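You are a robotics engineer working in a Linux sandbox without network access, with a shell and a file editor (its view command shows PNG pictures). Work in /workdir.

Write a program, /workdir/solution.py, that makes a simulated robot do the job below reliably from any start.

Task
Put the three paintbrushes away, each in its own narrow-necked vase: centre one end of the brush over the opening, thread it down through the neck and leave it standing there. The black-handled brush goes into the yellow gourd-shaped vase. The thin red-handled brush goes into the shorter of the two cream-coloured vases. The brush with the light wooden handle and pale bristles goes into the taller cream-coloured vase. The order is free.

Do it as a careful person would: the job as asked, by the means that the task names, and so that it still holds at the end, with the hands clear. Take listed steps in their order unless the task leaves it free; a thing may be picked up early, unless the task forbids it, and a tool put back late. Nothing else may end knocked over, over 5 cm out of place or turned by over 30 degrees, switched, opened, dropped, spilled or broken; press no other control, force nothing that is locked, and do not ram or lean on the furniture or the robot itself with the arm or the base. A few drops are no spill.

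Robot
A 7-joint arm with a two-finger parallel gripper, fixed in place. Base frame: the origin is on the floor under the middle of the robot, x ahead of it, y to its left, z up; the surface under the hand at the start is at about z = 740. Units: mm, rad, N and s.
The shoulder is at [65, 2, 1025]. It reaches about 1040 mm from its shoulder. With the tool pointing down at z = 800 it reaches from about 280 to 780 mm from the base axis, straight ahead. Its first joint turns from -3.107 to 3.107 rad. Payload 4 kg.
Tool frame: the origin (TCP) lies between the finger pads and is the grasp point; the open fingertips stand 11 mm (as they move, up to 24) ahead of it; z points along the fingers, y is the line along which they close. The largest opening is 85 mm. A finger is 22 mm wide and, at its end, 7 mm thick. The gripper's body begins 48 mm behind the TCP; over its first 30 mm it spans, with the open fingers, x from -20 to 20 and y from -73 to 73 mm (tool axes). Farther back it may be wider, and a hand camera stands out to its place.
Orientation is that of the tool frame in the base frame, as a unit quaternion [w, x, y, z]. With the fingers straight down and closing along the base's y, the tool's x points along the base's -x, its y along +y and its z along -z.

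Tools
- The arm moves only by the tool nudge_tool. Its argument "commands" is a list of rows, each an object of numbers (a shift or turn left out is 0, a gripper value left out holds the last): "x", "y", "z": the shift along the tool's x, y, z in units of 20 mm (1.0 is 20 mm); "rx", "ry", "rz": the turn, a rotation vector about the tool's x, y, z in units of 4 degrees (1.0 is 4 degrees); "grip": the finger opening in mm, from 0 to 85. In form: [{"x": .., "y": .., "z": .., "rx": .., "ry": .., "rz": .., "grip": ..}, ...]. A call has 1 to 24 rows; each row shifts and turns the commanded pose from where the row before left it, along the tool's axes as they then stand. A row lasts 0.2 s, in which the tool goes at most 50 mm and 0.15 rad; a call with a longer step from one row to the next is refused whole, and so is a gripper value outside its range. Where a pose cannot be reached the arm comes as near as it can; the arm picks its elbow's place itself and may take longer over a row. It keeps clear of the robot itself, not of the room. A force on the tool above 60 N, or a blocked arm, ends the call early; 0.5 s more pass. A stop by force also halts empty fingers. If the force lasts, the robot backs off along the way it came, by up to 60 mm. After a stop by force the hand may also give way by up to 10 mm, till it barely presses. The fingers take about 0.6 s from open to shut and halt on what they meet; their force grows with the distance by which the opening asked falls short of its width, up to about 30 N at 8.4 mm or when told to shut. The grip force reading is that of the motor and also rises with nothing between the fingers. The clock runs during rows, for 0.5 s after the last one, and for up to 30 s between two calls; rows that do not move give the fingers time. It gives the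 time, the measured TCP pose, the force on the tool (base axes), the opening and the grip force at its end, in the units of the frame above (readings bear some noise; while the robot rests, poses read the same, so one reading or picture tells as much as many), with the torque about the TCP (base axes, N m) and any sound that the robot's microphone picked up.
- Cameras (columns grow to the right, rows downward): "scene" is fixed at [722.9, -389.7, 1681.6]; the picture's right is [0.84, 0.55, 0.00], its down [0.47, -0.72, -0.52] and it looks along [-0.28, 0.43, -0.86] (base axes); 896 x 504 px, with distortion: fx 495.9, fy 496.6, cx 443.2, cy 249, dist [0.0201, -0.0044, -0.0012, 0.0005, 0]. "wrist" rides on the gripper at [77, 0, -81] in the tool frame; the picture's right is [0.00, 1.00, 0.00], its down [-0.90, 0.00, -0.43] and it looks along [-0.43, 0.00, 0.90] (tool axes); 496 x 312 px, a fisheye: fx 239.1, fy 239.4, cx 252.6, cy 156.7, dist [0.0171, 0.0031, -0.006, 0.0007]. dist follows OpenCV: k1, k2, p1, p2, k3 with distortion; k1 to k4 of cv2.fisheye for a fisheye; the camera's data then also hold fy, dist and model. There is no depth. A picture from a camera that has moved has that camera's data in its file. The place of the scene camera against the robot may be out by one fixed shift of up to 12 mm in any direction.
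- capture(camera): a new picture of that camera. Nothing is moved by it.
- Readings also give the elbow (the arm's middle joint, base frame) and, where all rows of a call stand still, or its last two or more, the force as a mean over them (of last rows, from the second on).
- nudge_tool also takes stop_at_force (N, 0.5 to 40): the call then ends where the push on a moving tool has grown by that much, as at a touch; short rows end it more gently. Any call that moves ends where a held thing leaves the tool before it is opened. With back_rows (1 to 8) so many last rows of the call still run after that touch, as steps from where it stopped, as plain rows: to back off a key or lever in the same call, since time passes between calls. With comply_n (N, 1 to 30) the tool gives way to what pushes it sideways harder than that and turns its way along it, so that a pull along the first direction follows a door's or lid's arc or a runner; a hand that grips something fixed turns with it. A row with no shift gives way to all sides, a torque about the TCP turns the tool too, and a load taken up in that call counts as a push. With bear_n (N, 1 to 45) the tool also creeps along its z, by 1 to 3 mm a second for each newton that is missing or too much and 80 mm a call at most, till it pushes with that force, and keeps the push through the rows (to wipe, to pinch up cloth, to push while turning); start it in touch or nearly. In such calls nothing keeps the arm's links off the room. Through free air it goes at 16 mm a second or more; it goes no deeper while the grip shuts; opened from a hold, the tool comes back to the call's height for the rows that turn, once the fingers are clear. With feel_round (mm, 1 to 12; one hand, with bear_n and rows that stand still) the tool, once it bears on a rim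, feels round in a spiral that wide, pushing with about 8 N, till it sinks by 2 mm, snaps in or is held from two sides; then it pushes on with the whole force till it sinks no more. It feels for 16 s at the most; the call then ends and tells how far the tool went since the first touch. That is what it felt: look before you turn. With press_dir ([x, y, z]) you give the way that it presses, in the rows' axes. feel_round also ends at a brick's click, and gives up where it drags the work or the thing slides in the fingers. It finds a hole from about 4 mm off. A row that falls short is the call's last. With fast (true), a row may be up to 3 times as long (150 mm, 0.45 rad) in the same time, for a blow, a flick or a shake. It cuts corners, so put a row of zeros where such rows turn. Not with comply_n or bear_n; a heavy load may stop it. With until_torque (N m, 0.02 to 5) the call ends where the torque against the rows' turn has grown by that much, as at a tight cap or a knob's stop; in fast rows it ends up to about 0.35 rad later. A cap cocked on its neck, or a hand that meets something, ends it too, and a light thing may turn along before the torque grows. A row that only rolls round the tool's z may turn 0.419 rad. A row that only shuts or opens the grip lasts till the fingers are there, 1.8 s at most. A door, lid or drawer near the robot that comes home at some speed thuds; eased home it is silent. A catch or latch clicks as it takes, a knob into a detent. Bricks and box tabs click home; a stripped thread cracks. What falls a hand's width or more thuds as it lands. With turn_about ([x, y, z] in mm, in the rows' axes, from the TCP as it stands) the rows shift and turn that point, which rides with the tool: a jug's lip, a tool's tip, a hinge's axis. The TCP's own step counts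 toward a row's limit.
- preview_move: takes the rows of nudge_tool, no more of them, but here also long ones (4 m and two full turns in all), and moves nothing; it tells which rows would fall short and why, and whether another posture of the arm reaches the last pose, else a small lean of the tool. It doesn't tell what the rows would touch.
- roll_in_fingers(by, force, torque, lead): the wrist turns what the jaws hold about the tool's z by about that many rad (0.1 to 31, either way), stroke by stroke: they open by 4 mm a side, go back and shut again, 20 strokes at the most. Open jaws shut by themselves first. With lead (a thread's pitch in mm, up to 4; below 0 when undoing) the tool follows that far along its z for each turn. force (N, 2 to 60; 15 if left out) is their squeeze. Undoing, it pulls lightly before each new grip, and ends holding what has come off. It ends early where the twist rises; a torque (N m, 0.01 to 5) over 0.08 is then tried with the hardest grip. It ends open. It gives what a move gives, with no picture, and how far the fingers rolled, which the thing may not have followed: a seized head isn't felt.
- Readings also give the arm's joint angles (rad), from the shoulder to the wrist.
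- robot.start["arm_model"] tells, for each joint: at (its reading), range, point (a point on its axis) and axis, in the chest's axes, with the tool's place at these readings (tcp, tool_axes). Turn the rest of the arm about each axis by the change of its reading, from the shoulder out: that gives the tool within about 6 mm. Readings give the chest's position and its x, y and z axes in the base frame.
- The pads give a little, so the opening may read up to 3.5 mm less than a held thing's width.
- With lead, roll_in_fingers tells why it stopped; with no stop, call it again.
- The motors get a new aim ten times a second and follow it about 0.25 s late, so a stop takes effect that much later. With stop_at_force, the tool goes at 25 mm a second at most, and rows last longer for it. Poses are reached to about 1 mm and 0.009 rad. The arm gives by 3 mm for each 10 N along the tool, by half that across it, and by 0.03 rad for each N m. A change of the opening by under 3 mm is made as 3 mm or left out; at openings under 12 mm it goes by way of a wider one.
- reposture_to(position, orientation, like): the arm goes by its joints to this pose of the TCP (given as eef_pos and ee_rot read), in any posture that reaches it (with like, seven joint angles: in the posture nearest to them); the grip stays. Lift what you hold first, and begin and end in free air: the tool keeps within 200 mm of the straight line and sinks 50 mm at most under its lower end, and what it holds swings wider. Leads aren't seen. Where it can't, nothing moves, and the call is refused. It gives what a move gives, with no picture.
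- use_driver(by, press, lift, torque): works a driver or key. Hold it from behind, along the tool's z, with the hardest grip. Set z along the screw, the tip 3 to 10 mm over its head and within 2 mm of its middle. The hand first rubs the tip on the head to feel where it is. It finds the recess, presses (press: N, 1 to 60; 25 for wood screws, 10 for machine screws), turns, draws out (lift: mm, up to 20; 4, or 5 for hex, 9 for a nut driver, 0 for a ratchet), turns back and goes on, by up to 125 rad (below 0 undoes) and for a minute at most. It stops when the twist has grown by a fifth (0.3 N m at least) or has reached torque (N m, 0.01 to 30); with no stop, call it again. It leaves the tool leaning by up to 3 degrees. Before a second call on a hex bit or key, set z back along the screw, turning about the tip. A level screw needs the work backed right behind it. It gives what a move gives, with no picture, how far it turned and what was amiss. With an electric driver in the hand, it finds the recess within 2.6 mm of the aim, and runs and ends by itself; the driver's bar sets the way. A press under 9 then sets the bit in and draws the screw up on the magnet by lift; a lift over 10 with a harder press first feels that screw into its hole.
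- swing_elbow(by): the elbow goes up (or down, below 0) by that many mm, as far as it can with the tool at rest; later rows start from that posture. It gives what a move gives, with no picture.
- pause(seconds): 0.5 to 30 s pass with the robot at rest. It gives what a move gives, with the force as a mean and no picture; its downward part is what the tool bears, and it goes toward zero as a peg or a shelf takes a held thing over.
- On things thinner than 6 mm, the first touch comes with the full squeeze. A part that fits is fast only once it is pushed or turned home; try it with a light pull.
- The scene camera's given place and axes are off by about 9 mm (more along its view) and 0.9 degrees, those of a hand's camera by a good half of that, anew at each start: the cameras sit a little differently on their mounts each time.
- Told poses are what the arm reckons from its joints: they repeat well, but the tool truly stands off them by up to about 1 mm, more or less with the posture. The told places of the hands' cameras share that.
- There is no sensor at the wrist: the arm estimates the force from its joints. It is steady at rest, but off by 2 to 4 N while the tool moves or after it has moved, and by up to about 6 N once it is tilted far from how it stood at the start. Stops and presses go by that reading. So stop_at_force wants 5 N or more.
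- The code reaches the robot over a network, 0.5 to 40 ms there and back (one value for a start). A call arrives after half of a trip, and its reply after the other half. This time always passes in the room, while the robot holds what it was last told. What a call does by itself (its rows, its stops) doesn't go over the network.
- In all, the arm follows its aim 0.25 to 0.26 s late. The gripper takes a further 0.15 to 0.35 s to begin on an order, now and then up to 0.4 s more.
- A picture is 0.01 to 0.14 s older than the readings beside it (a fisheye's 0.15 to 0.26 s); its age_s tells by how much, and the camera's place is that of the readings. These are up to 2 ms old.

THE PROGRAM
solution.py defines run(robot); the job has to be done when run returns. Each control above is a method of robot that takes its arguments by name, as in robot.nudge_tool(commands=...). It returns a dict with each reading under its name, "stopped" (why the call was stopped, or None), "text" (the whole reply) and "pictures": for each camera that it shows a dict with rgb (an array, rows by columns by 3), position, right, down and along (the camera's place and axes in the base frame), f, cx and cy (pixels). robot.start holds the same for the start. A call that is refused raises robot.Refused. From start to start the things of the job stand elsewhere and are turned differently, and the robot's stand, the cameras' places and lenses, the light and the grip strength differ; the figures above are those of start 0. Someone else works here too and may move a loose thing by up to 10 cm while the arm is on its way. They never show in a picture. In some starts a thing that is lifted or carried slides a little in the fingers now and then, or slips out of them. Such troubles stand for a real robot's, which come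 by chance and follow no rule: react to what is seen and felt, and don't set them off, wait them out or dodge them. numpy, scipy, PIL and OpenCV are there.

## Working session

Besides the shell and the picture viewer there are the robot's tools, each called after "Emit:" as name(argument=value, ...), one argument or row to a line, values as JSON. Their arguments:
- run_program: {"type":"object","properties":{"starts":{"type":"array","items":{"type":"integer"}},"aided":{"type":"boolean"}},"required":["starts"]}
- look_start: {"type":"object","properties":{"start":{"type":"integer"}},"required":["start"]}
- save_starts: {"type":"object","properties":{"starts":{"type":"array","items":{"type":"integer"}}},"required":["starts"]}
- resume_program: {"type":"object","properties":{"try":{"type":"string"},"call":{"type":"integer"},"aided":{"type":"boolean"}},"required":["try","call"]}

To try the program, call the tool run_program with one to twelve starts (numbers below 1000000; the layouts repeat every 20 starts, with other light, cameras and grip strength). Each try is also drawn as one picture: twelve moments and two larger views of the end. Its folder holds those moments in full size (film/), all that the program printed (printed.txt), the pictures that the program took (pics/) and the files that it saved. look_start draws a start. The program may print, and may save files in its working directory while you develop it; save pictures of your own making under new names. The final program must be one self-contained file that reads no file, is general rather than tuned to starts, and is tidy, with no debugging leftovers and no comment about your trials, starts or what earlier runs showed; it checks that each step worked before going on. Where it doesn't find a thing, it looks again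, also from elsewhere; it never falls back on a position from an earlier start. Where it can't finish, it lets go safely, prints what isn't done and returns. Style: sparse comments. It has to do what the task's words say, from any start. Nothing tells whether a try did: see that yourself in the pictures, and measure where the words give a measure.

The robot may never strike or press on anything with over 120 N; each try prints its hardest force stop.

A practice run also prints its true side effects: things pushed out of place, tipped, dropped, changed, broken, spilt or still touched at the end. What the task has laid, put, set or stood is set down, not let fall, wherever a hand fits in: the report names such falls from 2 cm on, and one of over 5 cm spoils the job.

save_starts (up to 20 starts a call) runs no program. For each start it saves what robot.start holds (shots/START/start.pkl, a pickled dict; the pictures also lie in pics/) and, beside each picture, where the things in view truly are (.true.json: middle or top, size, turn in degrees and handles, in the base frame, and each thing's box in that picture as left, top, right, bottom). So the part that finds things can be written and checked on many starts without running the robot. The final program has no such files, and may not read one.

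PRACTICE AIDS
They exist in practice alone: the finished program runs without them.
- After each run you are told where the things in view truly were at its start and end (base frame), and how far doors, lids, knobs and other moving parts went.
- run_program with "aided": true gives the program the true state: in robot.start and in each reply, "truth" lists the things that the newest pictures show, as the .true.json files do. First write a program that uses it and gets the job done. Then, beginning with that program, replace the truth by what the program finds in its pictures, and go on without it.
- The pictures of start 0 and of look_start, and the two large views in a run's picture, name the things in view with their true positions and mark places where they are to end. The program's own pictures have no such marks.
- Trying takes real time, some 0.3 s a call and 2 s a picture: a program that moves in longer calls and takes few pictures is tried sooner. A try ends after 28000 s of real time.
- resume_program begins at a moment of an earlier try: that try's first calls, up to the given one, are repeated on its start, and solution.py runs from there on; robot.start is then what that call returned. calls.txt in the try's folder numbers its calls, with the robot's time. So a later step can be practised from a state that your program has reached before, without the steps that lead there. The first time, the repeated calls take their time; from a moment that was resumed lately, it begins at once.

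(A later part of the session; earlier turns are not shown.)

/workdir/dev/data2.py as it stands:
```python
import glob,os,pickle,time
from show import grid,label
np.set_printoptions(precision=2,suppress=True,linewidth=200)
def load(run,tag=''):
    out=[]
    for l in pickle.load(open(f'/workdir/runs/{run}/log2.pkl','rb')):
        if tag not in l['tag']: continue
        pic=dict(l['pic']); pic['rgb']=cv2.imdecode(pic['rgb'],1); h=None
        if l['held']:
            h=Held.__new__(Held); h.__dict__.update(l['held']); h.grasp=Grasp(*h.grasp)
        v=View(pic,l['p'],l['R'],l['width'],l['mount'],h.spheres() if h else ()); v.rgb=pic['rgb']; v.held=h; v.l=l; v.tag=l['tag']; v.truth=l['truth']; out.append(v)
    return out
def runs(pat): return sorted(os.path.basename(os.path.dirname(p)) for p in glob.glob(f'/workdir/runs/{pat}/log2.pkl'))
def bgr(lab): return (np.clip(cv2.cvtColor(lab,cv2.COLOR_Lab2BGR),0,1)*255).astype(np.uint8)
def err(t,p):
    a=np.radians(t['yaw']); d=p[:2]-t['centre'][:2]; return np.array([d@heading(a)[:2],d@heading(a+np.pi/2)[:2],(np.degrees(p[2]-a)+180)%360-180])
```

```bash
cd /workdir/dev && cat p_vase.py p_brush.py
```

```text
def ring(count):
    angle = np.arange(count) * 2 * np.pi / count
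    return np.column_stack([np.cos(angle), np.sin(angle), np.zeros(count)])


def outline_of(name, step=3.0):
    knots = np.array(VASES[name]["outline"], float)
    height = np.linspace(0, knots[-1, 0], int(knots[-1, 0] / step) + 1)
    return np.column_stack([height, PchipInterpolator(*knots.T)(height)])


OUTLINES = {name: outline_of(name) for name in VASES}


def vase_contour(view, name, xy):
    """Edges of a vase as this view sees them: offsets from its foot, normals, and 1 where dark lies inside."""
    vase, outline = VASES[name], OUTLINES[name]
    top, eye = outline[-1, 0], view.eye - [*xy, TABLE]
    circle = ring(48)

    def shadow(points):
        return eye[:2] + (points[..., :2] - eye[:2]) * eye[2] / (eye[2] - points[..., 2:])

    points = outline[:, 1, None, None] * circle + outline[:, 0, None, None] * UP
    centres, radii = shadow(outline[:, :1] * UP), outline[:, 1] * eye[2] / (eye[2] - outline[:, 0])
    outer = (np.linalg.norm(shadow(points)[:, :, None] - centres, axis=-1) > radii - 0.02).all(-1)
    outer[:2] = False
    normals = np.broadcast_to(circle, points.shape)[outer]
    lip = circle * vase["lip"] + top * UP
    throat = circle * vase["throat"][1] + vase["throat"][0] * UP
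    open_to_view = np.linalg.norm(shadow(throat) - centres[-1], axis=1) < radii[-1] - 6
    offsets = np.vstack([points[outer], lip, throat[open_to_view]])
    return offsets, np.vstack([normals, circle, circle[open_to_view]]), np.arange(len(offsets)) >= outer.sum()


def find_edges(view, points, normals, rising, reach):
    """Nearest strong edge across each point: its pixel, the direction across it, its shift and its strength."""
    uv = view.project(points)
    along = view.project(points + np.cross(UP, normals)) - uv
    across = along[:, ::-1] * [1, -1] / np.linalg.norm(along, axis=1, keepdims=True)
    across *= np.sign(((view.project(points + normals) - uv) * across).sum(1))[:, None]
    t = np.arange(-reach - 1.5, reach + 1.6, 0.5)
    track = uv[:, None] + t[:, None] * across[:, None]
    lab = sample(view.lab, track)
    change = lab[:, 4:] - lab[:, :-4]
    strength = np.where(rising[:, None], np.maximum(change[..., 0], 0), np.linalg.norm(change, axis=2))
    peak = (strength[:, 1:-1] >= strength[:, :-2]) & (strength[:, 1:-1] > strength[:, 2:])
    t, rows = t[3:-3], np.arange(len(uv))
    i = (peak * strength[:, 1:-1] * np.exp(-(t / reach) ** 2)).argmax(1)
    a, b, c = (strength[rows, i + k] for k in range(3))
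    shift = t[i] + 0.25 * (a - c) / np.minimum(a - 2 * b + c, -1e-6) * peak[rows, i]
    strength = np.where(sample(view.free, track).min(1) > 0.99, b * peak[rows, i], np.nan)
    return uv + shift[:, None] * across, across, shift, strength


def fit_vases(sightings, places, reaches, mount=None):
    """Move the vases, and the camera's mount if given, until their contours lie on the pictures' edges."""
    names = list(places)
    x = np.concatenate([[*places[n], 0, 0] for n in names] + ([] if mount is None else [mount]))
    for reach in reaches:
        matches = []
        for view, name in sightings:
            k = 4 * names.index(name)
            offsets, normals, rising = vase_contour(view, name, x[k:k + 2])
            depth = 1 - offsets[:, 2:] / VASES[name]["outline"][-1][0]
            points = offsets + [*x[k:k + 2], TABLE] + depth * [*x[k + 2:k + 4], 0]
            uv, across, _, strength = find_edges(view, points, normals, rising, reach)
            ok = strength > 2
            matches.append((view, k, offsets[ok], depth[ok], uv[ok], across[ok], strength[ok] / (strength[ok] + 8)))

        def errors(x):
            out = [np.array([x[k + 2:k + 4] for k in range(0, 4 * len(names), 4)]).ravel() * 0.5]
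            if mount is not None:
                mount[:] = x[-6:]
                out.append(mount / MOUNT_SPREAD)
            for view, k, offsets, depth, uv, across, weight in matches:
                points = offsets + [*x[k:k + 2], TABLE] + depth * [*x[k + 2:k + 4], 0]
                out.append(weight * ((view.project(points) - uv) * across).sum(1))
            return np.concatenate(out)

        x = least_squares(errors, x, loss="cauchy", f_scale=0.15 * reach + 0.2, x_scale="jac", max_nfev=8).x
        errors(x)
    return {n: x[4 * i:4 * i + 2] for i, n in enumerate(names)}


def vase_match(view, name, xy):
    """How well a vase at this place explains the picture, from 0 to 1; None if too little of it is in view."""
    offsets, normals, rising = vase_contour(view, name, xy)
    _, _, shift, strength = find_edges(view, offsets + [*xy, TABLE], normals, rising, 2.5)
    seen = ~np.isnan(strength)
    if min(seen[rising].mean(), seen[~rising].mean()) < 0.35:
        return None
    support = np.nan_to_num(strength / (strength + 4)) * np.exp(-(shift / 1.5) ** 2)
    return np.sqrt(support[seen & rising].mean() * support[seen & ~rising].mean())


def colour_fits(view, name, xy):
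    offsets, _, rising = vase_contour(view, name, xy)
    belly = view.project(offsets[~rising] * [0.75, 0.75, 1] + [*xy, TABLE])
    hues = tones(sample(view.lab, belly))[sample(view.free, belly) > 0.99, 2]
    return len(hues) > 0 and (np.median(hues) > 0.45) == VASES[name]["yellow"]


def rim_peaks(view, name, corner, size, count=5):
    """Places where a thin bright ring of the rim's size surrounds something darker."""
    vase, cell = VASES[name], 1.5
    top, radius = vase["outline"][-1]
    lab, ok = view.plan_view(corner - 30, size + 60, top, cell)
    grad = np.array(np.gradient(cv2.GaussianBlur(np.log(lab[..., 0] + 10), (0, 0), 0.8)))
    grad *= ok / (np.hypot(*grad) + 0.03)
    offset = np.mgrid[-20:21, -20:21] * cell
    r = np.hypot(*offset) + 1e-6
    inner, outer = (np.exp(-(r - at) ** 2 / 2) for at in (vase["lip"], radius + 0.5))
    kernel = (inner / inner.sum() - 0.7 * outer / outer.sum()) * offset / r
    response = sum(cv2.filter2D(g.astype(np.float32), -1, k) for g, k in zip(grad, kernel))[20:-20, 20:-20]
    peaks = np.argwhere((response == cv2.dilate(response, np.ones((15, 15)))) & (response > 0.25))
    return [corner + cell * p for p in sorted(peaks, key=lambda p: -response[tuple(p)])[:count]]


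def spot_vase(views, name, corner, size):
    """The sightings (view, place) of a vase that agree best with each other."""
    spots = [(vase_match(view, name, xy) or 0, view, xy) for view in views for xy in rim_peaks(view, name, corner, size)]
    spots = sorted((spot for spot in spots if spot[0] > 0.25 and colour_fits(spot[1], name, spot[2])), key=lambda spot: spot[0])
    groups = [{view: (match, xy) for match, view, xy in spots if np.linalg.norm(xy - spot[2]) < 22} for spot in spots]
    best = max(groups, key=lambda group: sum(match ** 3 for match, _ in group.values()), default={})
    return [(view, xy) for view, (_, xy) in best.items()]


def calibrate(spots, mount):
    """Find the camera's true mount from the vases' rims as seen from several sides; gives the vases' places."""
    names = list(spots)
    rims = [(view, i, view.project(np.array([*xy, TABLE + OUTLINES[n][-1, 0]])))
            for i, n in enumerate(names) for view, xy in spots[n]]

    def errors(x):
        mount[:] = x[:6]
        places = [np.array([*x[6 + 2 * i:8 + 2 * i], TABLE + OUTLINES[n][-1, 0]]) for i, n in enumerate(names)]
        return np.concatenate([mount / MOUNT_SPREAD] + [view.project(places[i]) - uv for view, i, uv in rims])

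    guess = np.concatenate([mount] + [np.median([xy for _, xy in spots[n]], 0) for n in names])
    x = least_squares(errors, guess, loss="soft_l1", x_scale="jac").x
    errors(x)
    places = {n: x[6 + 2 * i:8 + 2 * i] for i, n in enumerate(names)}
    return fit_vases([(view, n) for n in names for view, _ in spots[n]], places, (4, 3, 2), mount)


def mouth_shows(view, name, xy):
    """Whether a bright rim round a dark throat shows between the fingers, where the vase should be."""
    height, radius = VASES[name]["throat"]
    top, rim = VASES[name]["outline"][-1]
    centres = np.array([(*(xy + np.array(shift) - 4), TABLE) for shift in np.ndindex(9, 9)])[:, None]
    means = []
    for points in (np.vstack([ring(16) * radius * share for share in (0.4, 0.75)]) + height * UP, ring(32) * (rim - 1) + top * UP):
        uv = view.project(centres + points)
        free = sample(view.free, uv) > 0.99
        means.append((tones(sample(view.lab, uv))[..., 0] * free).sum(1) / np.where(free.sum(1) > 2, free.sum(1), np.nan))
    contrast = np.nan_to_num(means[1] - means[0])
    mouth_shows.dbg = contrast.max()
    return contrast.max() > 0.3


def mouth_change(name, before, after, xy):
    """The share of a vase's mouth that looks different in a later picture from the same place."""
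    top, rim = VASES[name]["outline"][-1]
    points = np.vstack([ring(40) * radius for radius in np.arange(4, rim + 1, 2)]) + (TABLE + top) * UP
    now = fit_vases([(after, name)], {name: xy}, (8, 4, 2))[name]
    mouth_change.dbg = now - xy, vase_match(after, name, now)
    if (vase_match(after, name, now) or 0) < 0.3:
        return 0.0
    old, new = (tones(sample(view.lab, view.project(points + [*place, 0]))) for view, place in ((before, xy), (after, now)))
    return np.mean(unlike(new - old - np.median(new - old, 0), np.array([0.15, 0.05, 0.06])) > 0.5)


P=dict(c0=.12,c1=.03,c2=.04,s=4,b=.15,u=.15,w=2,f=.01,r=1)
def tones(lab):
    """Log brightness and two hues that do not depend on the strength of the light."""
    light = lab[..., :1] + 16
    return np.concatenate([np.log(light), lab[..., 1:] / light], -1)


def table_tone(views):
    plans = [view.plan_view(np.array([380, -150]), (250, 650), 0, 5) for view in views]
    return np.median(np.concatenate([tones(lab[ok]) for lab, ok in plans]), 0)


def length_of(name):
    return BRUSHES[name]["parts"][-1][0]


def unlike(difference, spread):
    square = ((difference / spread) ** 2).sum(-1)
    return square / (square + 3)


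def rate(name, tone, seen, index):
    parts = BRUSHES[name]["parts"]
    expected, spread = (np.float32([part[k] for part in parts])[index] for k in (2, 3))
    inside = tone[:, :, 1:4].mean(2)
    left, right = ((tone[:, :, k] - inside) / np.float32([P['c0'], P['c1'], P['c2']]) for k in (0, 4))
    share = np.clip((left * (left - right)).sum(2) / (((left - right) ** 2).sum(2) + 1e-6), 0, 1)
    ridge = unlike(left + share[..., None] * (right - left), 1)
    fit = (1 + (((inside - expected) / spread) ** 2).sum(2) / P['s'] / 3) ** -3
    member = index[:, None] == np.arange(len(parts))
    by_part = np.where(seen, fit * (P['b'] + (1 - P['b']) * ridge), P['u']) @ member / member.sum(0)
    weight = np.where(np.arange(len(parts)) == BRUSHES[name]["mark"], P['w'], 1)
    return np.exp(np.log(by_part + P['f']) @ weight / weight.sum())


class TableMap:
    """The table from above at 1 mm a cell, merged from views, without what the vases hide."""

    def __init__(self, views, corner, size, tone, obstacles):
        self.corner, total, weights = corner, 0, 1e-9
        for view in views:
            lab, ok = view.plan_view(corner, size, 6, 1)
            eye, ok = view.eye - [*corner, TABLE + 6], ok.astype(np.uint8)
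            for xy, outline in obstacles.values():
                for height, radius in outline[outline[:, 0] < eye[2] - 10]:
                    scale = eye[2] / (eye[2] + 6 - height)
                    centre = eye[:2] + (xy - corner - eye[:2]) * scale
                    cv2.circle(ok, (int(centre[1]), int(centre[0])), int((radius + 3) * scale), 0, -1)
            x, y = np.ogrid[:ok.shape[0], :ok.shape[1]]
            weight = ok * (300 * eye[2] / ((x - eye[0]) ** 2 + (y - eye[1]) ** 2 + eye[2] ** 2)) ** 4
            total, weights = total + weight[..., None] * (tones(lab) - tone), weights + weight
        self.tones = cv2.blur((total / weights[..., None]).astype(np.float32), (2, 2), anchor=(0, 0))
        self.seen = (weights > 1e-4).astype(np.float32)

    def strips(self, name, poses):
        """Tones across the brush every 4 mm along it (outer two beside it), whether seen, and each one's part."""
        parts, length = BRUSHES[name]["parts"], length_of(name)
        along = np.arange(2, length, 4.0)
        index = np.searchsorted([part[0] for part in parts], along)
        half = np.array([part[1] for part in parts])[index]
        across = np.column_stack([-half - 3.5, -0.5 * half, 0 * half, 0.5 * half, half + 3.5])
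        cos, sin = np.cos(poses[:, 2, None, None]), np.sin(poses[:, 2, None, None])
        along = (along - length / 2)[:, None]
        x = poses[:, 0, None, None] - self.corner[0] + along * cos - across * sin
        y = poses[:, 1, None, None] - self.corner[1] + along * sin + across * cos
        uv = np.stack([y, x], -1).reshape(len(poses), -1, 2)
        return sample(self.tones, uv).reshape(x.shape + (3,)), sample(self.seen, uv).reshape(x.shape).min(2) > 0.99, index

    def score(self, name, poses):
        """How much like this brush the strips at these poses (middle x, y and heading to the bristles) look."""
        return rate(name, *self.strips(name, poses))

    def refine(self, name, pose):
        steps = np.array(list(np.ndindex(3, 3, 3)), float) - 1
        for size in (3, 3, 3, 3, 2, 2, 1, 1, 1, 0.5, 0.5):
            cos, sin = np.cos(pose[2]), np.sin(pose[2])
            poses = pose + size * steps @ [[2 * cos, 2 * sin, 0], [-0.7 * sin, 0.7 * cos, 0], [0, 0, 0.01]]
            scores = self.score(name, poses)
            pose = poses[scores.argmax()]
        return scores.max(), pose

    def find(self, name, lying):
        """The best (score, pose) for this brush, away from the others that are known to lie about."""
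        parts, mark = BRUSHES[name]["parts"], BRUSHES[name]["mark"]
        tone = np.array(parts[mark][2])
        alike = self.seen * (1 - unlike(self.tones - tone, 1.5 * np.array(parts[mark][3])))
        blob = cv2.GaussianBlur(alike, (0, 0), 4) - cv2.GaussianBlur(alike, (0, 0), 14)
        peaks = np.argwhere((blob == cv2.dilate(blob, np.ones((9, 9)))) & (blob > 0.03) & (self.distance(name, lying) > 12))
        offset = (parts[mark - 1][0] + parts[mark][0] - length_of(name)) / 2
        angle, reach = (a.ravel() for a in np.meshgrid(np.radians(np.arange(0, 360, 3)), offset + np.array([-8, 0, 8])))
        guesses = []
        for peak in sorted(peaks, key=lambda peak: -blob[tuple(peak)])[:30]:
            x, y = self.corner + peak
            poses = np.column_stack([x - reach * np.cos(angle), y - reach * np.sin(angle), angle])
            scores = self.score(name, poses)
            guesses.append((scores.max(), poses[scores.argmax()]))
        guesses = sorted(guesses, key=lambda guess: -guess[0])[:8]
        self.dbg = [self.refine(name, pose) for _, pose in guesses]
        return max(self.dbg, key=lambda guess: guess[0], default=(-1, None))

    def room(self):
        """Distance from the nearest thing or edge, within the stretch of table in front of the robot."""
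        fine = cv2.GaussianBlur(self.tones, (0, 0), 2)
        bare = (unlike(fine - cv2.GaussianBlur(self.tones, (0, 0), 8), np.array([0.08, 0.02, 0.03])) < 0.35) & (self.seen > 0)
        x, y = self.cells()
        bare &= (x > 375) & (x < 720) & (y > -190) & (y < 520)
        return cv2.distanceTransform(bare.astype(np.uint8), cv2.DIST_L2, 5)

    def cells(self):
        return np.indices(self.seen.shape) + self.corner[:, None, None]

    def distance(self, name, lying):
        """Distance of each cell from the brushes other than this one."""
        least = np.full(self.seen.shape, np.inf, np.float32)
        for other, pose in lying.items():
            if other != name:
                offset, half = np.moveaxis(self.cells(), 0, -1) - pose[:2], heading(pose[2])[:2] * length_of(other) / 2
                offset -= np.clip(offset @ half / (half @ half), -1, 1)[..., None] * half
                least = np.minimum(least, np.linalg.norm(offset, axis=-1), dtype=np.float32)
        return least
```

```bash
cd /workdir/dev && cat p_hold.py p_job.py
```

```text
def hand_pose(name, pose, grasp):
    """Where the tool stands when its shut fingers touch the table round a brush that lies at pose."""
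    R = tool_axes(pose[2] + (np.pi if grasp.side < 0 else 0), grasp.lean)
    p = [*pose[:2], 0] + heading(pose[2]) * (grasp.along - length_of(name) / 2) - R @ [5 * np.sign(grasp.lean), 0, 21]
    p[2] = TABLE + 11 * abs(np.sin(grasp.lean)) + 24 * np.cos(grasp.lean)
    return p, R


def look_pose(target, height, yaw, side=0.0):
    """The tool's pose that puts the camera this high over a target, beside it by side times as much."""
    R = tool_axes(yaw, -0.3)
    return target + height * (UP - side * R[:, 1]) - R @ CAMERA, R


class Held:
    """A brush in the fingers: the pinched point of its axis and the way to its tip, in the tool's frame."""

    def __init__(self, name, pose, grasp, p, R):
        self.name, self.grasp = name, grasp
        self.pinch = ([*pose[:2], TABLE + 5] + heading(pose[2]) * (grasp.along - length_of(name) / 2) - p) @ R * [1, 0, 1]
        way = -heading(pose[2]) @ R * [1, 0, 1]
        self.way = self.first_way = way / np.linalg.norm(way)
        self.first_view, self.tries = None, 0

    def spheres(self, spare=0.0):
        """Spheres that cover the brush, grown by spare times their distance from the fingers."""
        ends, halves, *_ = zip(*BRUSHES[self.name]["parts"])
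        along = np.arange(0, ends[-1], 4.0)
        out = self.grasp.along - along
        return np.column_stack([self.pinch + out[:, None] * self.way, np.take(halves, np.searchsorted(ends, along)) + spare * abs(out)])

    def upright(self, tip, yaw):
        """The tool's pose in which the brush hangs straight down with its tip at this point."""
        forward = np.cross([0, 1, 0], self.way)
        forward /= np.linalg.norm(forward)
        R = np.column_stack([-UP, heading(yaw), np.cross(-UP, heading(yaw))]) @ [self.way, forward, np.cross(self.way, forward)]
        return tip + UP * self.grasp.along - R @ self.pinch, R

    def find_tip(self, views):
        """The way to the tip, from pictures with different things behind the handle; None if it does not show."""
        view, brush = views[-1], BRUSHES[self.name]
        open_to_view = view.unhidden(view.free.shape, ())
        angle, skew = (a.ravel() for a in np.meshgrid(self.grasp.lean + np.radians(np.arange(-16, 32, 0.4)), np.arange(-8, 9) * 0.003))
        ways = np.column_stack([-np.cos(angle), skew, np.sin(angle)])
        along = np.linspace(0, self.grasp.along - 35, 50)
        points = view.p + (self.pinch + (self.grasp.along - along)[:, None] * ways[:, None]) @ view.R.T
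        uv = view.project(points)
        half = np.interp(along, (0, 120), brush["taper"]) * view.focal[0] / np.linalg.norm(points - view.eye, axis=2)
        flanks = [uv + side * (half[..., None] + 2.2) * [1, 0] for side in (1, -1)]
        if "hue" in brush:
            colour = np.mean([v.lab @ np.float32(brush["hue"]) for v in views], 0)
            ridge = sum(np.clip((sample(colour, uv) - sample(colour, flank)) / 10, 0, 0.5) for flank in flanks)
        else:
            # The handle stays as it is while all that lies behind it changes.
            fingers = (open_to_view == 0) & (abs(np.indices(view.free.shape)[1] - view.centre[0]) < 60)
            labs = [v.lab + np.float32([16, 0, 0]) for v in views]
            labs = [lab * np.median(labs[-1][fingers, 0] / lab[fingers, 0]) for lab in labs]
            change, ridge = np.sqrt(np.var(labs, axis=0) @ np.float32([1, 0.3, 0.3])), 0
            for side, flank in zip((1, -1), flanks):
                inner, outer = sample(change, uv + side * np.maximum(half - 2, 0)[..., None] * [1, 0]), sample(change, flank)
                ridge = ridge + np.clip((outer - inner) / (outer + 3), 0, 1)
        score = ((ridge - 0.3) * -np.gradient(uv[..., 1], axis=1)).sum(1) - 4000 * skew ** 2
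        way = ways[score.argmax()] / np.linalg.norm(ways[score.argmax()])
        tip = view.project(view.p + view.R @ (self.pinch + self.grasp.along * way * [1, 0, 1]))
        self.dbg = score.max(), way, sample(open_to_view, tip + np.array([[-1, 0], [1, 0]])).min()
        return way if score.max() > 8 and sample(open_to_view, tip + np.array([[-1, 0], [1, 0]])).min() > 0.5 else None

    def head_marks(self, view, ways):
        """The edges that cross the brush's head, for each way it may lie."""
        out = np.arange(6, length_of(self.name) - self.grasp.along + 3, 0.25)
        tone = cv2.GaussianBlur(tones(view.lab), (0, 0), sigmaX=3, sigmaY=1)
        edges = unlike(np.gradient(tone, axis=0), np.float32([0.12, 0.02, 0.03]))
        marks = sample(edges, view.project(view.p + (self.pinch - out[:, None] * ways[:, None]) @ view.R.T))
        marks -= marks.mean(1, keepdims=True)
        return marks / (np.linalg.norm(marks, axis=1, keepdims=True) + 1e-9)

    def follow(self, way, before, after):
        """The way to the tip in a later picture, as the head shows it, given the way in an earlier one."""
        ways = Rot.from_rotvec(np.radians(np.arange(-60, 61) / 4)[:, None] * [0, 1, 0]).apply(way)
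        alike = self.head_marks(after, ways) @ self.head_marks(before, way[None])[0]
        self.dbg2 = alike.max(), alike[60], (alike.argmax() - 60) / 4
        return ways[alike.argmax()] if alike.max() > alike[60] + 0.25 else way


def near(pose, other, distance):
    return np.linalg.norm(pose[:2] - other[:2]) < distance and np.cos(pose[2] - other[2]) > 0.99


def head_grasps(name):
    """Grasps from which the brush can be threaded, the best first."""
    return [Grasp(BRUSHES[name]["grip"], 1, np.radians(lean)) for lean in (22, 17, 28)]


def other_grasps(name):
    """Sets of grasps that serve to move the brush, those near its balance point first."""
    return [[Grasp(length_of(name) * share, side, np.radians(lean)) for share in shares for side in (1, -1) for lean in leans]
            for shares in ((0.6,), (0.5, 0.7), (0.38, 0.8), (0.25, 0.88), (0.13,)) for leans in ((0, 12, -12), (25, -25))]


class Job:
    def __init__(self, robot):
        self.arm = Arm(robot)
        self.plan = self.arm.plan
        self.mount = np.zeros(6)
        self.vases, self.lying, self.filled, self.missed = {}, {}, set(), []
        self.tone = self.map = self.held = None

    def picture(self):
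        arm = self.arm
        arm.rest()
        picture = arm.robot.capture(camera="wrist")["pictures"]["wrist"]
        return View(picture, arm.p, arm.R, arm.width, self.mount, self.held.spheres() if self.held else ())

    def look(self, xy, height, yaws=YAWS, side=0.0):
        """A picture from over a point of the table, or None if the hand cannot get there."""
        poses = [look_pose(np.array([*xy, TABLE]), height, yaw, side) for yaw in yaws]
        if self.arm.enter([[pose] for pose in poses if self.plan.hand_gap(*pose) > 15]) is None:
            return None
        return self.picture()

    def inspect(self, xy, height, side=0.0):
        """Look at a place, and follow up any vase in view that is not where it was."""
        view = self.look(xy, height, side=side)
        for name, place in list(self.vases.items()) if view else ():
            match = vase_match(view, name, place)
            if match is not None and match < 0.3:
                self.seek_vase(name)
        return view

    def survey(self, stations):
        return [view for x, y, yaw in stations if (view := self.look((x, y), 450, yaw + np.array([0, 0.3, -0.3])))]

    def note_vase(self, name, xy):
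        outline = OUTLINES[name]
        if name in self.filled:
            top, end = outline[-1, 0], next(length_of(b) for b in BRUSHES if BRUSHES[b]["vase"] == name) + 10
            outline = np.vstack([outline, [(h, 20 + (h - top) / 4) for h in np.arange(top + 4, end, 4)]])
        self.vases[name], self.plan.obstacles[name] = xy, (xy, outline)
        self.plan.far_side = max(self.plan.far_side, xy[0] + 50)

    def get_bearings(self):
        """Find the vases, the camera's true mount and the brushes."""
        views = []
        for stations in (STATIONS, OTHER_STATIONS):
            views += self.survey(stations)
            spots = {name: spots for name in VASES if (spots := spot_vase(views, name, CORNER, SIZE))}
            for name, xy in (calibrate(spots, self.mount) if spots else {}).items():
                if sum((vase_match(view, name, xy) or 0) > 0.45 for view in views) >= 2:
                    self.note_vase(name, xy)
            if len(self.vases) == len(VASES):
                break
        else:
            print("Not all vases were found.")
        if not views:
            raise Setback("the table could not be looked at")
        self.tone = table_tone(views)
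        self.find_brushes(views)

    def find_brushes(self, views):
        self.map, self.lying = TableMap(views, CORNER, SIZE, self.tone, self.plan.obstacles), {}
        for name in self.left():
            score, pose = self.map.find(name, self.lying)
            if score > LEAST:
                self.lying[name] = pose

    def left(self):
        return [name for name in BRUSHES if BRUSHES[name]["vase"] not in self.filled]

    def locate(self, name):
        """See a brush from above; if it is not where it was, look from the sides, then all over the table."""
        self.arm.grip(85)
        for stations in ((), STATIONS, OTHER_STATIONS):
            if views := self.survey(stations):
                self.find_brushes(views)
            last, views = self.lying.pop(name, None), []
            for side in () if last is None else (0, 0.5, -0.5):
                views += filter(None, [self.inspect(last[:2], 330, side)])
                if views:
                    score, pose = TableMap(views, last[:2] - 230, (460, 460), self.tone, self.plan.obstacles).find(name, self.lying)
                    if score > LEAST and (side < 0 or near(pose, last, 12)):
                        self.lying[name], self.plan.far_side = pose, max(self.plan.far_side, pose[0] + 80)
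                        return True
        return False

    def seek_vase(self, name):
        """Find a vase again that is not where it was."""
        xy, views = self.vases[name], []
        for side in (0.4, -0.4, 0.2, -0.2):
            views += filter(None, [self.look(xy, 470, side=side)])
            spots = spot_vase(views, name, xy - 160, np.array([320, 320]))
            if len(spots) >= 2:
                place = fit_vases([(view, name) for view, _ in spots], {name: spots[0][1]}, (4, 3, 2))[name]
                if max(vase_match(view, name, place) or 0 for view, _ in spots) > 0.42:
                    return self.note_vase(name, place)

    def face(self, name):
        """A picture that shows the vase where it is known to be."""
        for side in (0.3, -0.3, 0.2, -0.2):
            view = self.inspect(self.vases[name], 450, side)
            if view and (vase_match(view, name, self.vases[name]) or 0) > 0.35:
                self.note_vase(name, fit_vases([(view, name)], {name: self.vases[name]}, (4, 2))[name])
                return view
        raise Setback(f"the {name} was not found")

    def pick_paths(self, name, pose, grasps, margin):
        """The grasps that keep the hand clear, each with its path down to the table."""
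        options = []
        for grasp in grasps:
            p, R = hand_pose(name, pose, grasp)
            path = [(p + UP * height, R) for height in (190, 130, 90, 60, 30, 0)]
            if min(self.plan.hand_gap(*step) for step in path) > margin:
                options.append((grasp, path))
        return options

    def hover(self, name):
        """Go over the brush, ready for the best grasp that can be made and has not failed twice; gives it."""
        pose = self.lying[name]
        missed = np.array([grasp.along for other, grasp in self.missed if near(pose, other, 12)])
        choices = [([grasp], 8) for grasp in head_grasps(name)]
        choices += [(grasps, margin) for grasps in other_grasps(name) for margin in (20, 6)]
        for grasps, margin in choices + [(grasps, 0) for grasps in other_grasps(name)]:
            options = self.pick_paths(name, pose, [g for g in grasps if np.sum(abs(missed - g.along) < 18) < 2], margin)
            index = self.arm.enter([path for _, path in options])
            if index is not None:
                return options[index][0]
        raise Setback("the hand cannot get at it")

    def pick(self, name, grasp):
        """Take up the brush over which the hand hovers."""
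        arm, pose, width = self.arm, self.lying[name], BRUSHES[name]["width"]
        p, R = hand_pose(name, pose, grasp)
        self.missed.append((pose, grasp))
        arm.grip(width + 18)
        if not arm.line(p + UP * 25, R):
            raise Setback("the hand did not get down to it")
        arm.line(p + UP * 5, R, step=4, stop_at_force=8)
        touched = not arm.line(p - UP * 5, step=0.8, stop_at_force=6) and arm.p[2] > p[2] - 3
        if arm.p[2] > p[2] + 3:
            raise Setback("the fingers met something above the table")
        arm.line(arm.p + UP * 1.2 if touched else p)
        held = Held(name, pose, grasp, arm.p, arm.R)
        arm.grip(0)
        if not (width - 2 if grasp in head_grasps(name) else 3.3) < arm.width < width + 2:
            arm.grip(max(arm.width + 8, width + 18))
            raise Setback("the fingers did not shut on it")
        self.missed.pop()
        self.held, arm.holding, self.plan.load = held, True, held.spheres(0.12)
        held.first_view = self.picture()
        arm.line(arm.p + UP * 20, step=8)
        arm.line(p + UP * 190, R)

    def let_go(self, width):
        self.held, self.arm.holding, self.plan.load = None, False, np.zeros((0, 4))
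        self.arm.grip(width)

    def free_spots(self, name):
        """Poses on bare table, the roomiest first."""
        room = np.minimum(self.map.room(), self.map.distance(name, self.lying))
        poses = np.array([(x, y, yaw) for x in range(440, 620, 30) for y in range(-100, 440, 30) for yaw in np.arange(12) * np.pi / 6])
        ways = np.column_stack([np.cos(poses[:, 2]), np.sin(poses[:, 2])])
        points = poses[:, None, :2] + np.linspace(-0.5, 0.5, 21)[:, None] * length_of(name) * ways[:, None]
        least = sample(room, (points - CORNER)[..., ::-1]).min(1)
        return [poses[i] for i in np.argsort(-least) if least[i] > 15]

    def laying_paths(self):
        """Ways to lay the held brush where it can be taken by its head, as (pose, path)."""
        name, load, options = self.held.name, self.plan.load, []
        self.plan.load = np.zeros((0, 4))
        for pose in self.free_spots(name):
            again = self.pick_paths(name, pose, head_grasps(name)[:1], 25)
            down = self.pick_paths(name, pose, [self.held.grasp], 25) if again else []
            if down and self.plan.postures([again[0][1]], self.arm.q):
                options.append((pose, down[0][1]))
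                if len(options) == 12:
                    break
        self.plan.load = load
        return options

    def lay_down(self):
        """Lay the held brush on bare table, or else where it came from."""
        arm, name = self.arm, self.held.name
        options = self.laying_paths()
        if options:
            known = dict(self.vases)
            self.inspect(np.mean([pose[:2] for pose, _ in options], 0), 450)
            if any(self.vases[vase] is not xy for vase, xy in known.items()):
                options = self.laying_paths()
        index = arm.enter([path for _, path in options])
        if index is None:
            p, R = hand_pose(name, self.lying[name], self.held.grasp)
            if arm.enter([[(p + UP * height, R) for height in (190, 90, 0)]]) is None:
                raise Setback("no place to lay it down was reached")
        else:
            self.lying[name], (p, R) = options[index][0], options[index][1][-1]
        arm.line(p + UP * 30, R)
        arm.lower(p + UP * 1.5, 2, 8)
        self.let_go(arm.width + 14)
        arm.line(arm.p + UP * 130)

    def mouth(self, vase):
        return np.array([*self.vases[vase], TABLE + OUTLINES[vase][-1, 0]])

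    def depth(self, vase):
        """How far under the rim the tip goes: to the floor, or till the fingers are just over the rim."""
        return min(OUTLINES[vase][-1, 0] - 6, self.held.grasp.along - 20)

    def line_up(self, vase):
        """Pass over the vase with the brush upright and see how it hangs; gives the hand's yaw and the last picture."""
        arm, held, mouth = self.arm, self.held, self.mouth(vase)
        for _ in range(4):
            options = []
            for yaw in np.radians(np.arange(0, 360, 15)):
                sweep = [held.upright(mouth + 35 * UP - back * heading(yaw), yaw) for back in SWEEP]
                down = [held.upright(mouth - depth * UP, yaw) for depth in np.linspace(0, self.depth(vase), 4)]
                p, R = down[-1]
                away = [(p - 50 * R[:, 2] + height * UP, R) for height in (20, 150)]
                if min(self.plan.hand_gap(*step, vase) for step in sweep + down + away[1:]) > 8:
                    options.append((yaw, sweep + down + away))
            index = arm.enter([path for _, path in options])
            if index is None:
                raise Setback(f"the hand cannot get over the {vase}")
            (yaw, path), views = options[index], []
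            for step in path[:len(SWEEP)]:
                arm.line(*step)
                views.append(self.picture())
            way = held.find_tip(views)
            if way is None:
                way = held.follow(held.first_way, held.first_view, views[-1])
            swung, held.way = np.linalg.norm(way - held.way), way
            self.plan.load = held.spheres(0.12)
            if swung < 0.07:
                return yaw, views[-1]
        raise Setback("it could not be lined up")

    def thread(self, vase):
        """Lower the held brush through the neck, let it go and see that it stands there."""
        arm, held = self.arm, self.held
        held.tries += 1
        empty = self.face(vase)
        yaw, lined_up = self.line_up(vase)
        over, R = held.upright(self.mouth(vase) + 30 * UP, yaw)
        arm.line(over, R)
        arm.line(over, R)
        try:
            self.descend(vase, over, lined_up)
        except Setback:
            arm.line(over, R, step=10)
            raise
        arm.holding = False
        arm.grip(arm.width + 8)
        self.let_go(60)
        self.lying[held.name] = np.array([*self.vases[vase], yaw])
        self.filled.add(vase)
        self.note_vase(vase, self.vases[vase])
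        arm.line(arm.p - 50 * R[:, 2] + 20 * UP, step=10)
        arm.line(arm.p + 130 * UP)
        if arm.enter([[(empty.p, empty.R)]]) is not None and mouth_change(vase, empty, self.picture(), self.vases[vase]) < 0.18:
            self.filled.remove(vase)
            raise Setback(f"it does not show in the {vase}")
        del self.lying[held.name]

    def descend(self, vase, over, lined_up):
        """Go down from 30 mm over the rim, with a look as soon as the tip is in."""
        arm, held = self.arm, self.held
        entered = arm.lower(over - 35 * UP, 5, 8)
        view = self.picture()
        if not mouth_shows(view, vase, self.vases[vase]):
            raise Setback(f"the {vase} is not under it")
        if held.follow(held.way, lined_up, view) is not held.way:
            raise Setback("it slid in the fingers")
        goal = over - (30 + self.depth(vase)) * UP
        if entered and arm.lower((arm.p + goal) / 2, 5, 8):
            arm.lower(goal, 5, 8)
        if arm.p[2] > goal[2] + 22:
            raise Setback("it did not go down the neck")

    def rise(self):
        low = self.plan.lowest(self.arm.p, self.arm.R)
        if low < TABLE + 130:
            self.arm.line(self.arm.p + UP * (TABLE + 130 - low), step=15)

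    def put_away(self, name):
        """Try till the brush is in its vase or cannot be found; it does not stay in the hand."""
        for attempt in range(11, -1, -1):
            try:
                self.rise()
                if self.held is None:
                    if attempt < 2 or not self.locate(name):
                        return
                    self.pick(name, self.hover(name))
                if self.held.grasp in head_grasps(name) and self.held.tries < 3 and attempt >= 2:
                    return self.thread(BRUSHES[name]["vase"])
                self.lay_down()
            except Setback as setback:
                print(f"{name}: {setback}")
                if self.held and not self.arm.holding:
                    self.lying[name] = np.array([*self.arm.p[:2], 0])
                    self.let_go(40)

    def crowding(self, name):
        if name not in self.lying:
            return np.inf
        return self.plan.hand_gap(*hand_pose(name, self.lying[name], head_grasps(name)[0]))

    def work(self):
        self.get_bearings()
        for _ in range(2):
            for name in sorted(self.left(), key=self.crowding):
                if BRUSHES[name]["vase"] in self.vases:
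                    self.put_away(name)
                if self.held:
                    raise Setback(f"the {name} could not be put down")


def run(robot):
    job = Job(robot)
    try:
        job.work()
        job.rise()
    except (Setback, robot.Refused) as trouble:
        print(f"Stopped: {trouble}")
    for name in job.left():
        print(f"Not done: the {name} is not in the {BRUSHES[name]['vase']}.")
```

```bash
cd /workdir/dev && cat dbg.py; cat w1.py; cat w3.py; ls ../runs | tail -40
```

```text
import pickle, sys, traceback
NAMES={"black engobe brush":"black brush","slip brush":"wooden brush","art brush":"red brush","gourd vase":"gourd vase","bone-dry bud vase":"short cream vase","oatmeal glazed vase":"tall cream vase"}
np.set_printoptions(precision=1,suppress=True,linewidth=200)
_f=open("notes.txt","w"); _print=print; G=dict(t=0,T={},log=[],job=None)
def note(*a): _f.write("%6.1f "%G['t']+" ".join(map(str,a))+"\n"); _f.flush()
def print(*a): note("PRINT",*a); _print("%.0f"%G['t'],*a)
def _err(n,p):
    t=G['T'].get(n)
    if t is None or p is None: return p
    if n in VASES: return p-t['centre'][:2]
    a=np.radians(t['yaw']); d=p[:2]-t['centre'][:2]; return np.array([d@heading(a)[:2],d@heading(a+np.pi/2)[:2],(np.degrees(p[2]-a)+180)%360-180])
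class Spy:
    def __init__(s,r): s.r=r; s.start=r.start; s.Refused=r.Refused; s.see(r.start)
    def see(s,o):
        G['t']=o.get('time_s',G['t']); j=G['job']
        for t in o.get('truth',[]):
            n=NAMES.get(t['name'])
            if n:
                if n in G['T'] and np.abs(np.array(t['centre'])-G['T'][n]['centre']).max()>2.5 and not(j and j.held and j.held.name==n): note("moved",n,G['T'][n]['centre'],t['centre'],t['yaw'],t['tilt'])
                G['T'][n]=t
        if o.get('stopped'): note("stop",o['stopped'][:110],o.get('eef_pos'),o.get('contact_force'))
        G['last']=o
        return o
    def __getattr__(s,k):
        def f(**kw):
            try: return s.see(getattr(s.r,k)(**kw))
            except s.Refused as e: note("refused",k,str(e)[:150]); raise
        return f
def wrap(owner,name,after):
    f=owner[name] if isinstance(owner,dict) else getattr(owner,name)
    def g(*a,**k):
        r=f(*a,**k); after(r,*a,**k); return r
    if isinstance(owner,dict): owner[name]=g
    else: setattr(owner,name,g)
def _pic(v,j):
    st=[f.name for f in traceback.extract_stack() if f.name in vars(Job)]
    pic=dict(G['last']['pictures']['wrist']); pic['rgb']=cv2.imencode('.png',pic['rgb'])[1]
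    h=j.held
    G['log'].append(dict(tag='/'.join(st),pic=pic,p=v.p,R=v.R,width=v.width,truth=dict(G['T']),time=G['t'],mount=j.mount.copy(),tone=j.tone,vases=dict(j.vases),filled=set(j.filled),lying=dict(j.lying),name=G.get('name'),held=h and dict(name=h.name,grasp=tuple(h.grasp),pinch=h.pinch,way=h.way)))
wrap(Job,'picture',_pic)
wrap(Job,'note_vase',lambda r,j,n,xy:note("vase",n,xy,_err(n,xy)))
wrap(Job,'get_bearings',lambda r,j:note("mount",j.mount*[1,1,1,57,57,57]))
wrap(TableMap,'find',lambda r,m,n,l:note("find",n,m.seen.shape,"%.2f"%r[0],_err(n,r[1]),"next %.2f"%max([s for s,p in m.dbg if np.linalg.norm(p[:2]-r[1][:2])>40],default=0)))
_find=TableMap.find
def _cheat(m,n,l):
    s,p=_find(m,n,l); t=G['T'].get(n)
    if CHEAT and t and t['centre'][2]<760:
        c=np.array([*t['centre'][:2],np.radians(t['yaw'])]); inside=np.all(c[:2]>m.corner) and np.all(c[:2]<m.corner+m.seen.shape)
        if inside and (s<LEAST or np.abs(_err(n,p)).max()>10): note("CHEAT",n); return .5,c
    return s,p
TableMap.find=_cheat; CHEAT=True
wrap(Job,'hover',lambda r,j,n:note("hover",n,r and (r.along,r.side,round(np.degrees(r.lean))),j.arm.q))
wrap(Job,'pick',lambda r,j,n,g:note("picked",n,j.arm.width))
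wrap(Job,'lay_down',lambda r,j:note("laid",j.lying))
def _tip(r,h,views):
    t=G['T'].get(h.name); s,w,clear=h.dbg; ang=lambda w:np.degrees(np.arcsin(w[2]))
    note("tip %.1f clear %.1f"%(s,clear),"angle %.1f was %.1f skew %.3f"%(ang(w),ang(h.way),w[1]),"true %.1f"%(ang(h.way)+t['tilt']-90) if t else '','HIDDEN' if r is None else '')
    h.follow(h.first_way,h.first_view,views[-1])
wrap(Held,'find_tip',_tip)
wrap(Held,'follow',lambda r,h,w,a,b:note("follow %.2f %.2f %.1f"%h.dbg2))
wrap(globals(),'mouth_shows',lambda r,v,n,xy:note("mouth",n,"%.2f"%mouth_shows.dbg))
wrap(globals(),'mouth_change',lambda r,n,a,b,xy:note("change",n,"%.2f"%r,mouth_change.dbg))
wrap(Job,'seek_vase',lambda r,j,n:note("sought",n))
wrap(Arm,'lower',lambda r,a,p,s,f:note("lower",r,a.p-p))
_pa=Job.put_away
def _put(j,n):
    G['name']=n; note("=====",n); _pa(j,n); t=G['T']
    if n in t: note("end",n,np.array(t[n]['centre'])-t[BRUSHES[n]['vase']]['centre'],t[n]['tilt'])
Job.put_away=_put
wrap(Job,'__init__',lambda r,j,robot:G.update(job=j))
_run=run
def run(robot):
    try: _run(Spy(robot))
    except Exception: note(traceback.format_exc()); raise
    finally: pickle.dump(G['log'],open('log2.pkl','wb'))
# builds maps (merged / single) and mines candidates
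exec(open('all.py').read()); exec(open('data2.py').read())
import sys,multiprocessing as mp
def cases(run):
    A=load(run); V=[v for v in A if 'get_bearings' in v.tag]; nxt=A[len(V)].l
    for v in V: v.mount=nxt['mount']
    tone=table_tone(V)
    def obst(l):
        j=Job.__new__(Job); j.filled=l['filled']; j.vases={}; j.plan=Planner.__new__(Planner); j.plan.obstacles={}; j.plan.far_side=765
        for n,xy in l['vases'].items(): j.note_vase(n,xy)
        return j.plan.obstacles
    T={}
    for v in V: T.update(v.truth)
    yield 'survey',V,CORNER,SIZE,tone,obst(nxt),T,list(BRUSHES)
    last=[v for v in A if v.tag=='work/survey/look'][-8:]
    if last: yield 'survey',last,CORNER,SIZE,tone,obst(last[-1].l),last[-1].truth,list(BRUSHES)
    for n in BRUSHES:
        if n not in T: continue
        c=np.array(T[n]['centre'][:2],float); v=min(V,key=lambda v:np.linalg.norm(v.eye[:2]-c))
        if not any('locate' in v.tag for v in A): yield 'single',[v],c-230,(460,460),tone,obst(nxt),T,[n]
    for v in A:
        if v.tag.endswith('seek_brush/look') or v.tag.endswith('locate/inspect/look'):
            yield 'close',[v],v.eye[:2]-230,(460,460),tone,obst(v.l),v.truth,[v.l['name']]
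def mine(run):
    out=[]
    for kind,V,corner,size,tone,ob,T,names in cases(run):
        m=TableMap(V,corner,size,tone,ob)
        for n in names:
            m.find(n,{k:np.array([*T[k]['centre'][:2],np.radians(T[k]['yaw'])]) for k in list(BRUSHES)[:list(BRUSHES).index(n)] if k in T and T[k]['centre'][2]<760}); t=T.get(n); lying=t is not None and t['centre'][2]<760
            pos=None
            if lying:
                p0=np.array([*t['centre'][:2],np.radians(t['yaw'])]); s,p=m.refine(n,p0)
                pos=(s,p,err(t,p),any(np.abs(err(t,g[1])).max()<8 for g in m.dbg))
            neg=[g for g in m.dbg if not lying or np.abs(err(t,g[1])).max()>15]
            neg=sorted(neg,key=lambda g:-g[0])
            out.append(dict(run=run,kind=kind,name=n,time=V[0].l['time'],pos=pos,ps=pos and m.strips(n,pos[1][None]),neg=[(g[0],g[1],err(t,g[1]) if t else 0) for g in neg],ns=m.strips(n,np.array([g[1] for g in neg])) if neg else None))
    return out
if __name__=='__main__':
    R=[r for p in sys.argv[1:] for r in runs(p)]
    with mp.Pool(2) as P_: out=sum(P_.map(mine,R),[])
    pickle.dump(out,open('mined.pkl','wb'))
    for n in BRUSHES:
        for kind in ('survey','single','close'):
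            o=[x for x in out if x['name']==n and x['kind']==kind]
            if not o: continue
            ps=np.sort([x['pos'][0] for x in o if x['pos']]); ns=-np.sort([-x['neg'][0][0] for x in o if x['neg']])
            e=np.abs([x['pos'][2] for x in o if x['pos']])
            print(n,kind,len(ps),'pos',ps[:6],np.median(ps).round(2),'neg',ns[:6],'missed',sum(not x['pos'][3] for x in o if x['pos']),'err',np.percentile(e,95,0))
exec(open('all.py').read()); exec(open('data2.py').read())
exec(open('w1.py').read().split("def mine")[0].split("import sys")[1].split("\n",1)[1])
np.set_printoptions(precision=3)
D={n:[] for n in BRUSHES}
for run in runs('006*')+runs('007*'):
    done=set()
    for kind,V,corner,size,tone,ob,T,names in cases(run):
        for n in names:
            t=T.get(n)
            if t is None or t['centre'][2]>760 or (kind=='close' and (n,kind) in done): continue
            done.add((n,kind)); c=np.array(t['centre'][:2],float)
            m=TableMap(V,c-150,(300,300),tone,ob); s,p=m.refine(n,np.array([*c,np.radians(t['yaw'])]))
            x,seen,idx=m.strips(n,p[None])
            if not seen.all(): continue
            ins=np.array([x[0,idx==k,1:4][1:-1].mean((0,1)) for k in range(idx.max()+1)])
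            own=table_tone(V)-tone
            loc=np.median(m.tones[(m.distance(p[:2],heading(p[2])[:2]*100)<40)&(m.seen>0)],0)
            D[n].append((ins,own,loc,tone))
pickle.dump(D,open('parts.pkl','wb'))
for n,d in D.items():
    ins,own,loc,tone=(np.array([x[k] for x in d]) for k in range(4)); print(n,len(d),'own',own.std(0),'loc',loc.std(0))
    for k in range(ins.shape[1]):
        y=ins[:,k]; out=[y.mean(0),y.std(0),(y-own).std(0),(y-loc).std(0),np.array([np.polyfit(tone[:,c],y[:,c],1)[0] for c in range(3)]),np.array([np.polyval(np.polyfit(tone[:,c],y[:,c],1),tone[:,c])-y[:,c] for c in range(3)]).std(1)]
        print('  ',*out)
002_start0
003_start18
004_start2
005_start0
005_start1
005_start10
005_start11
005_start12
005_start3
005_start4
005_start5
005_start6
005_start7
005_start8
005_start9
006_start0
006_start1
006_start2
006_start3
007_start20
007_start21
007_start22
007_start23
007_start24
007_start25
007_start26
007_start27
007_start28
007_start29
008_start30
008_start31
008_start32
008_start33
008_start34
008_start35
008_start36
008_start37
008_start38
008_start39
```

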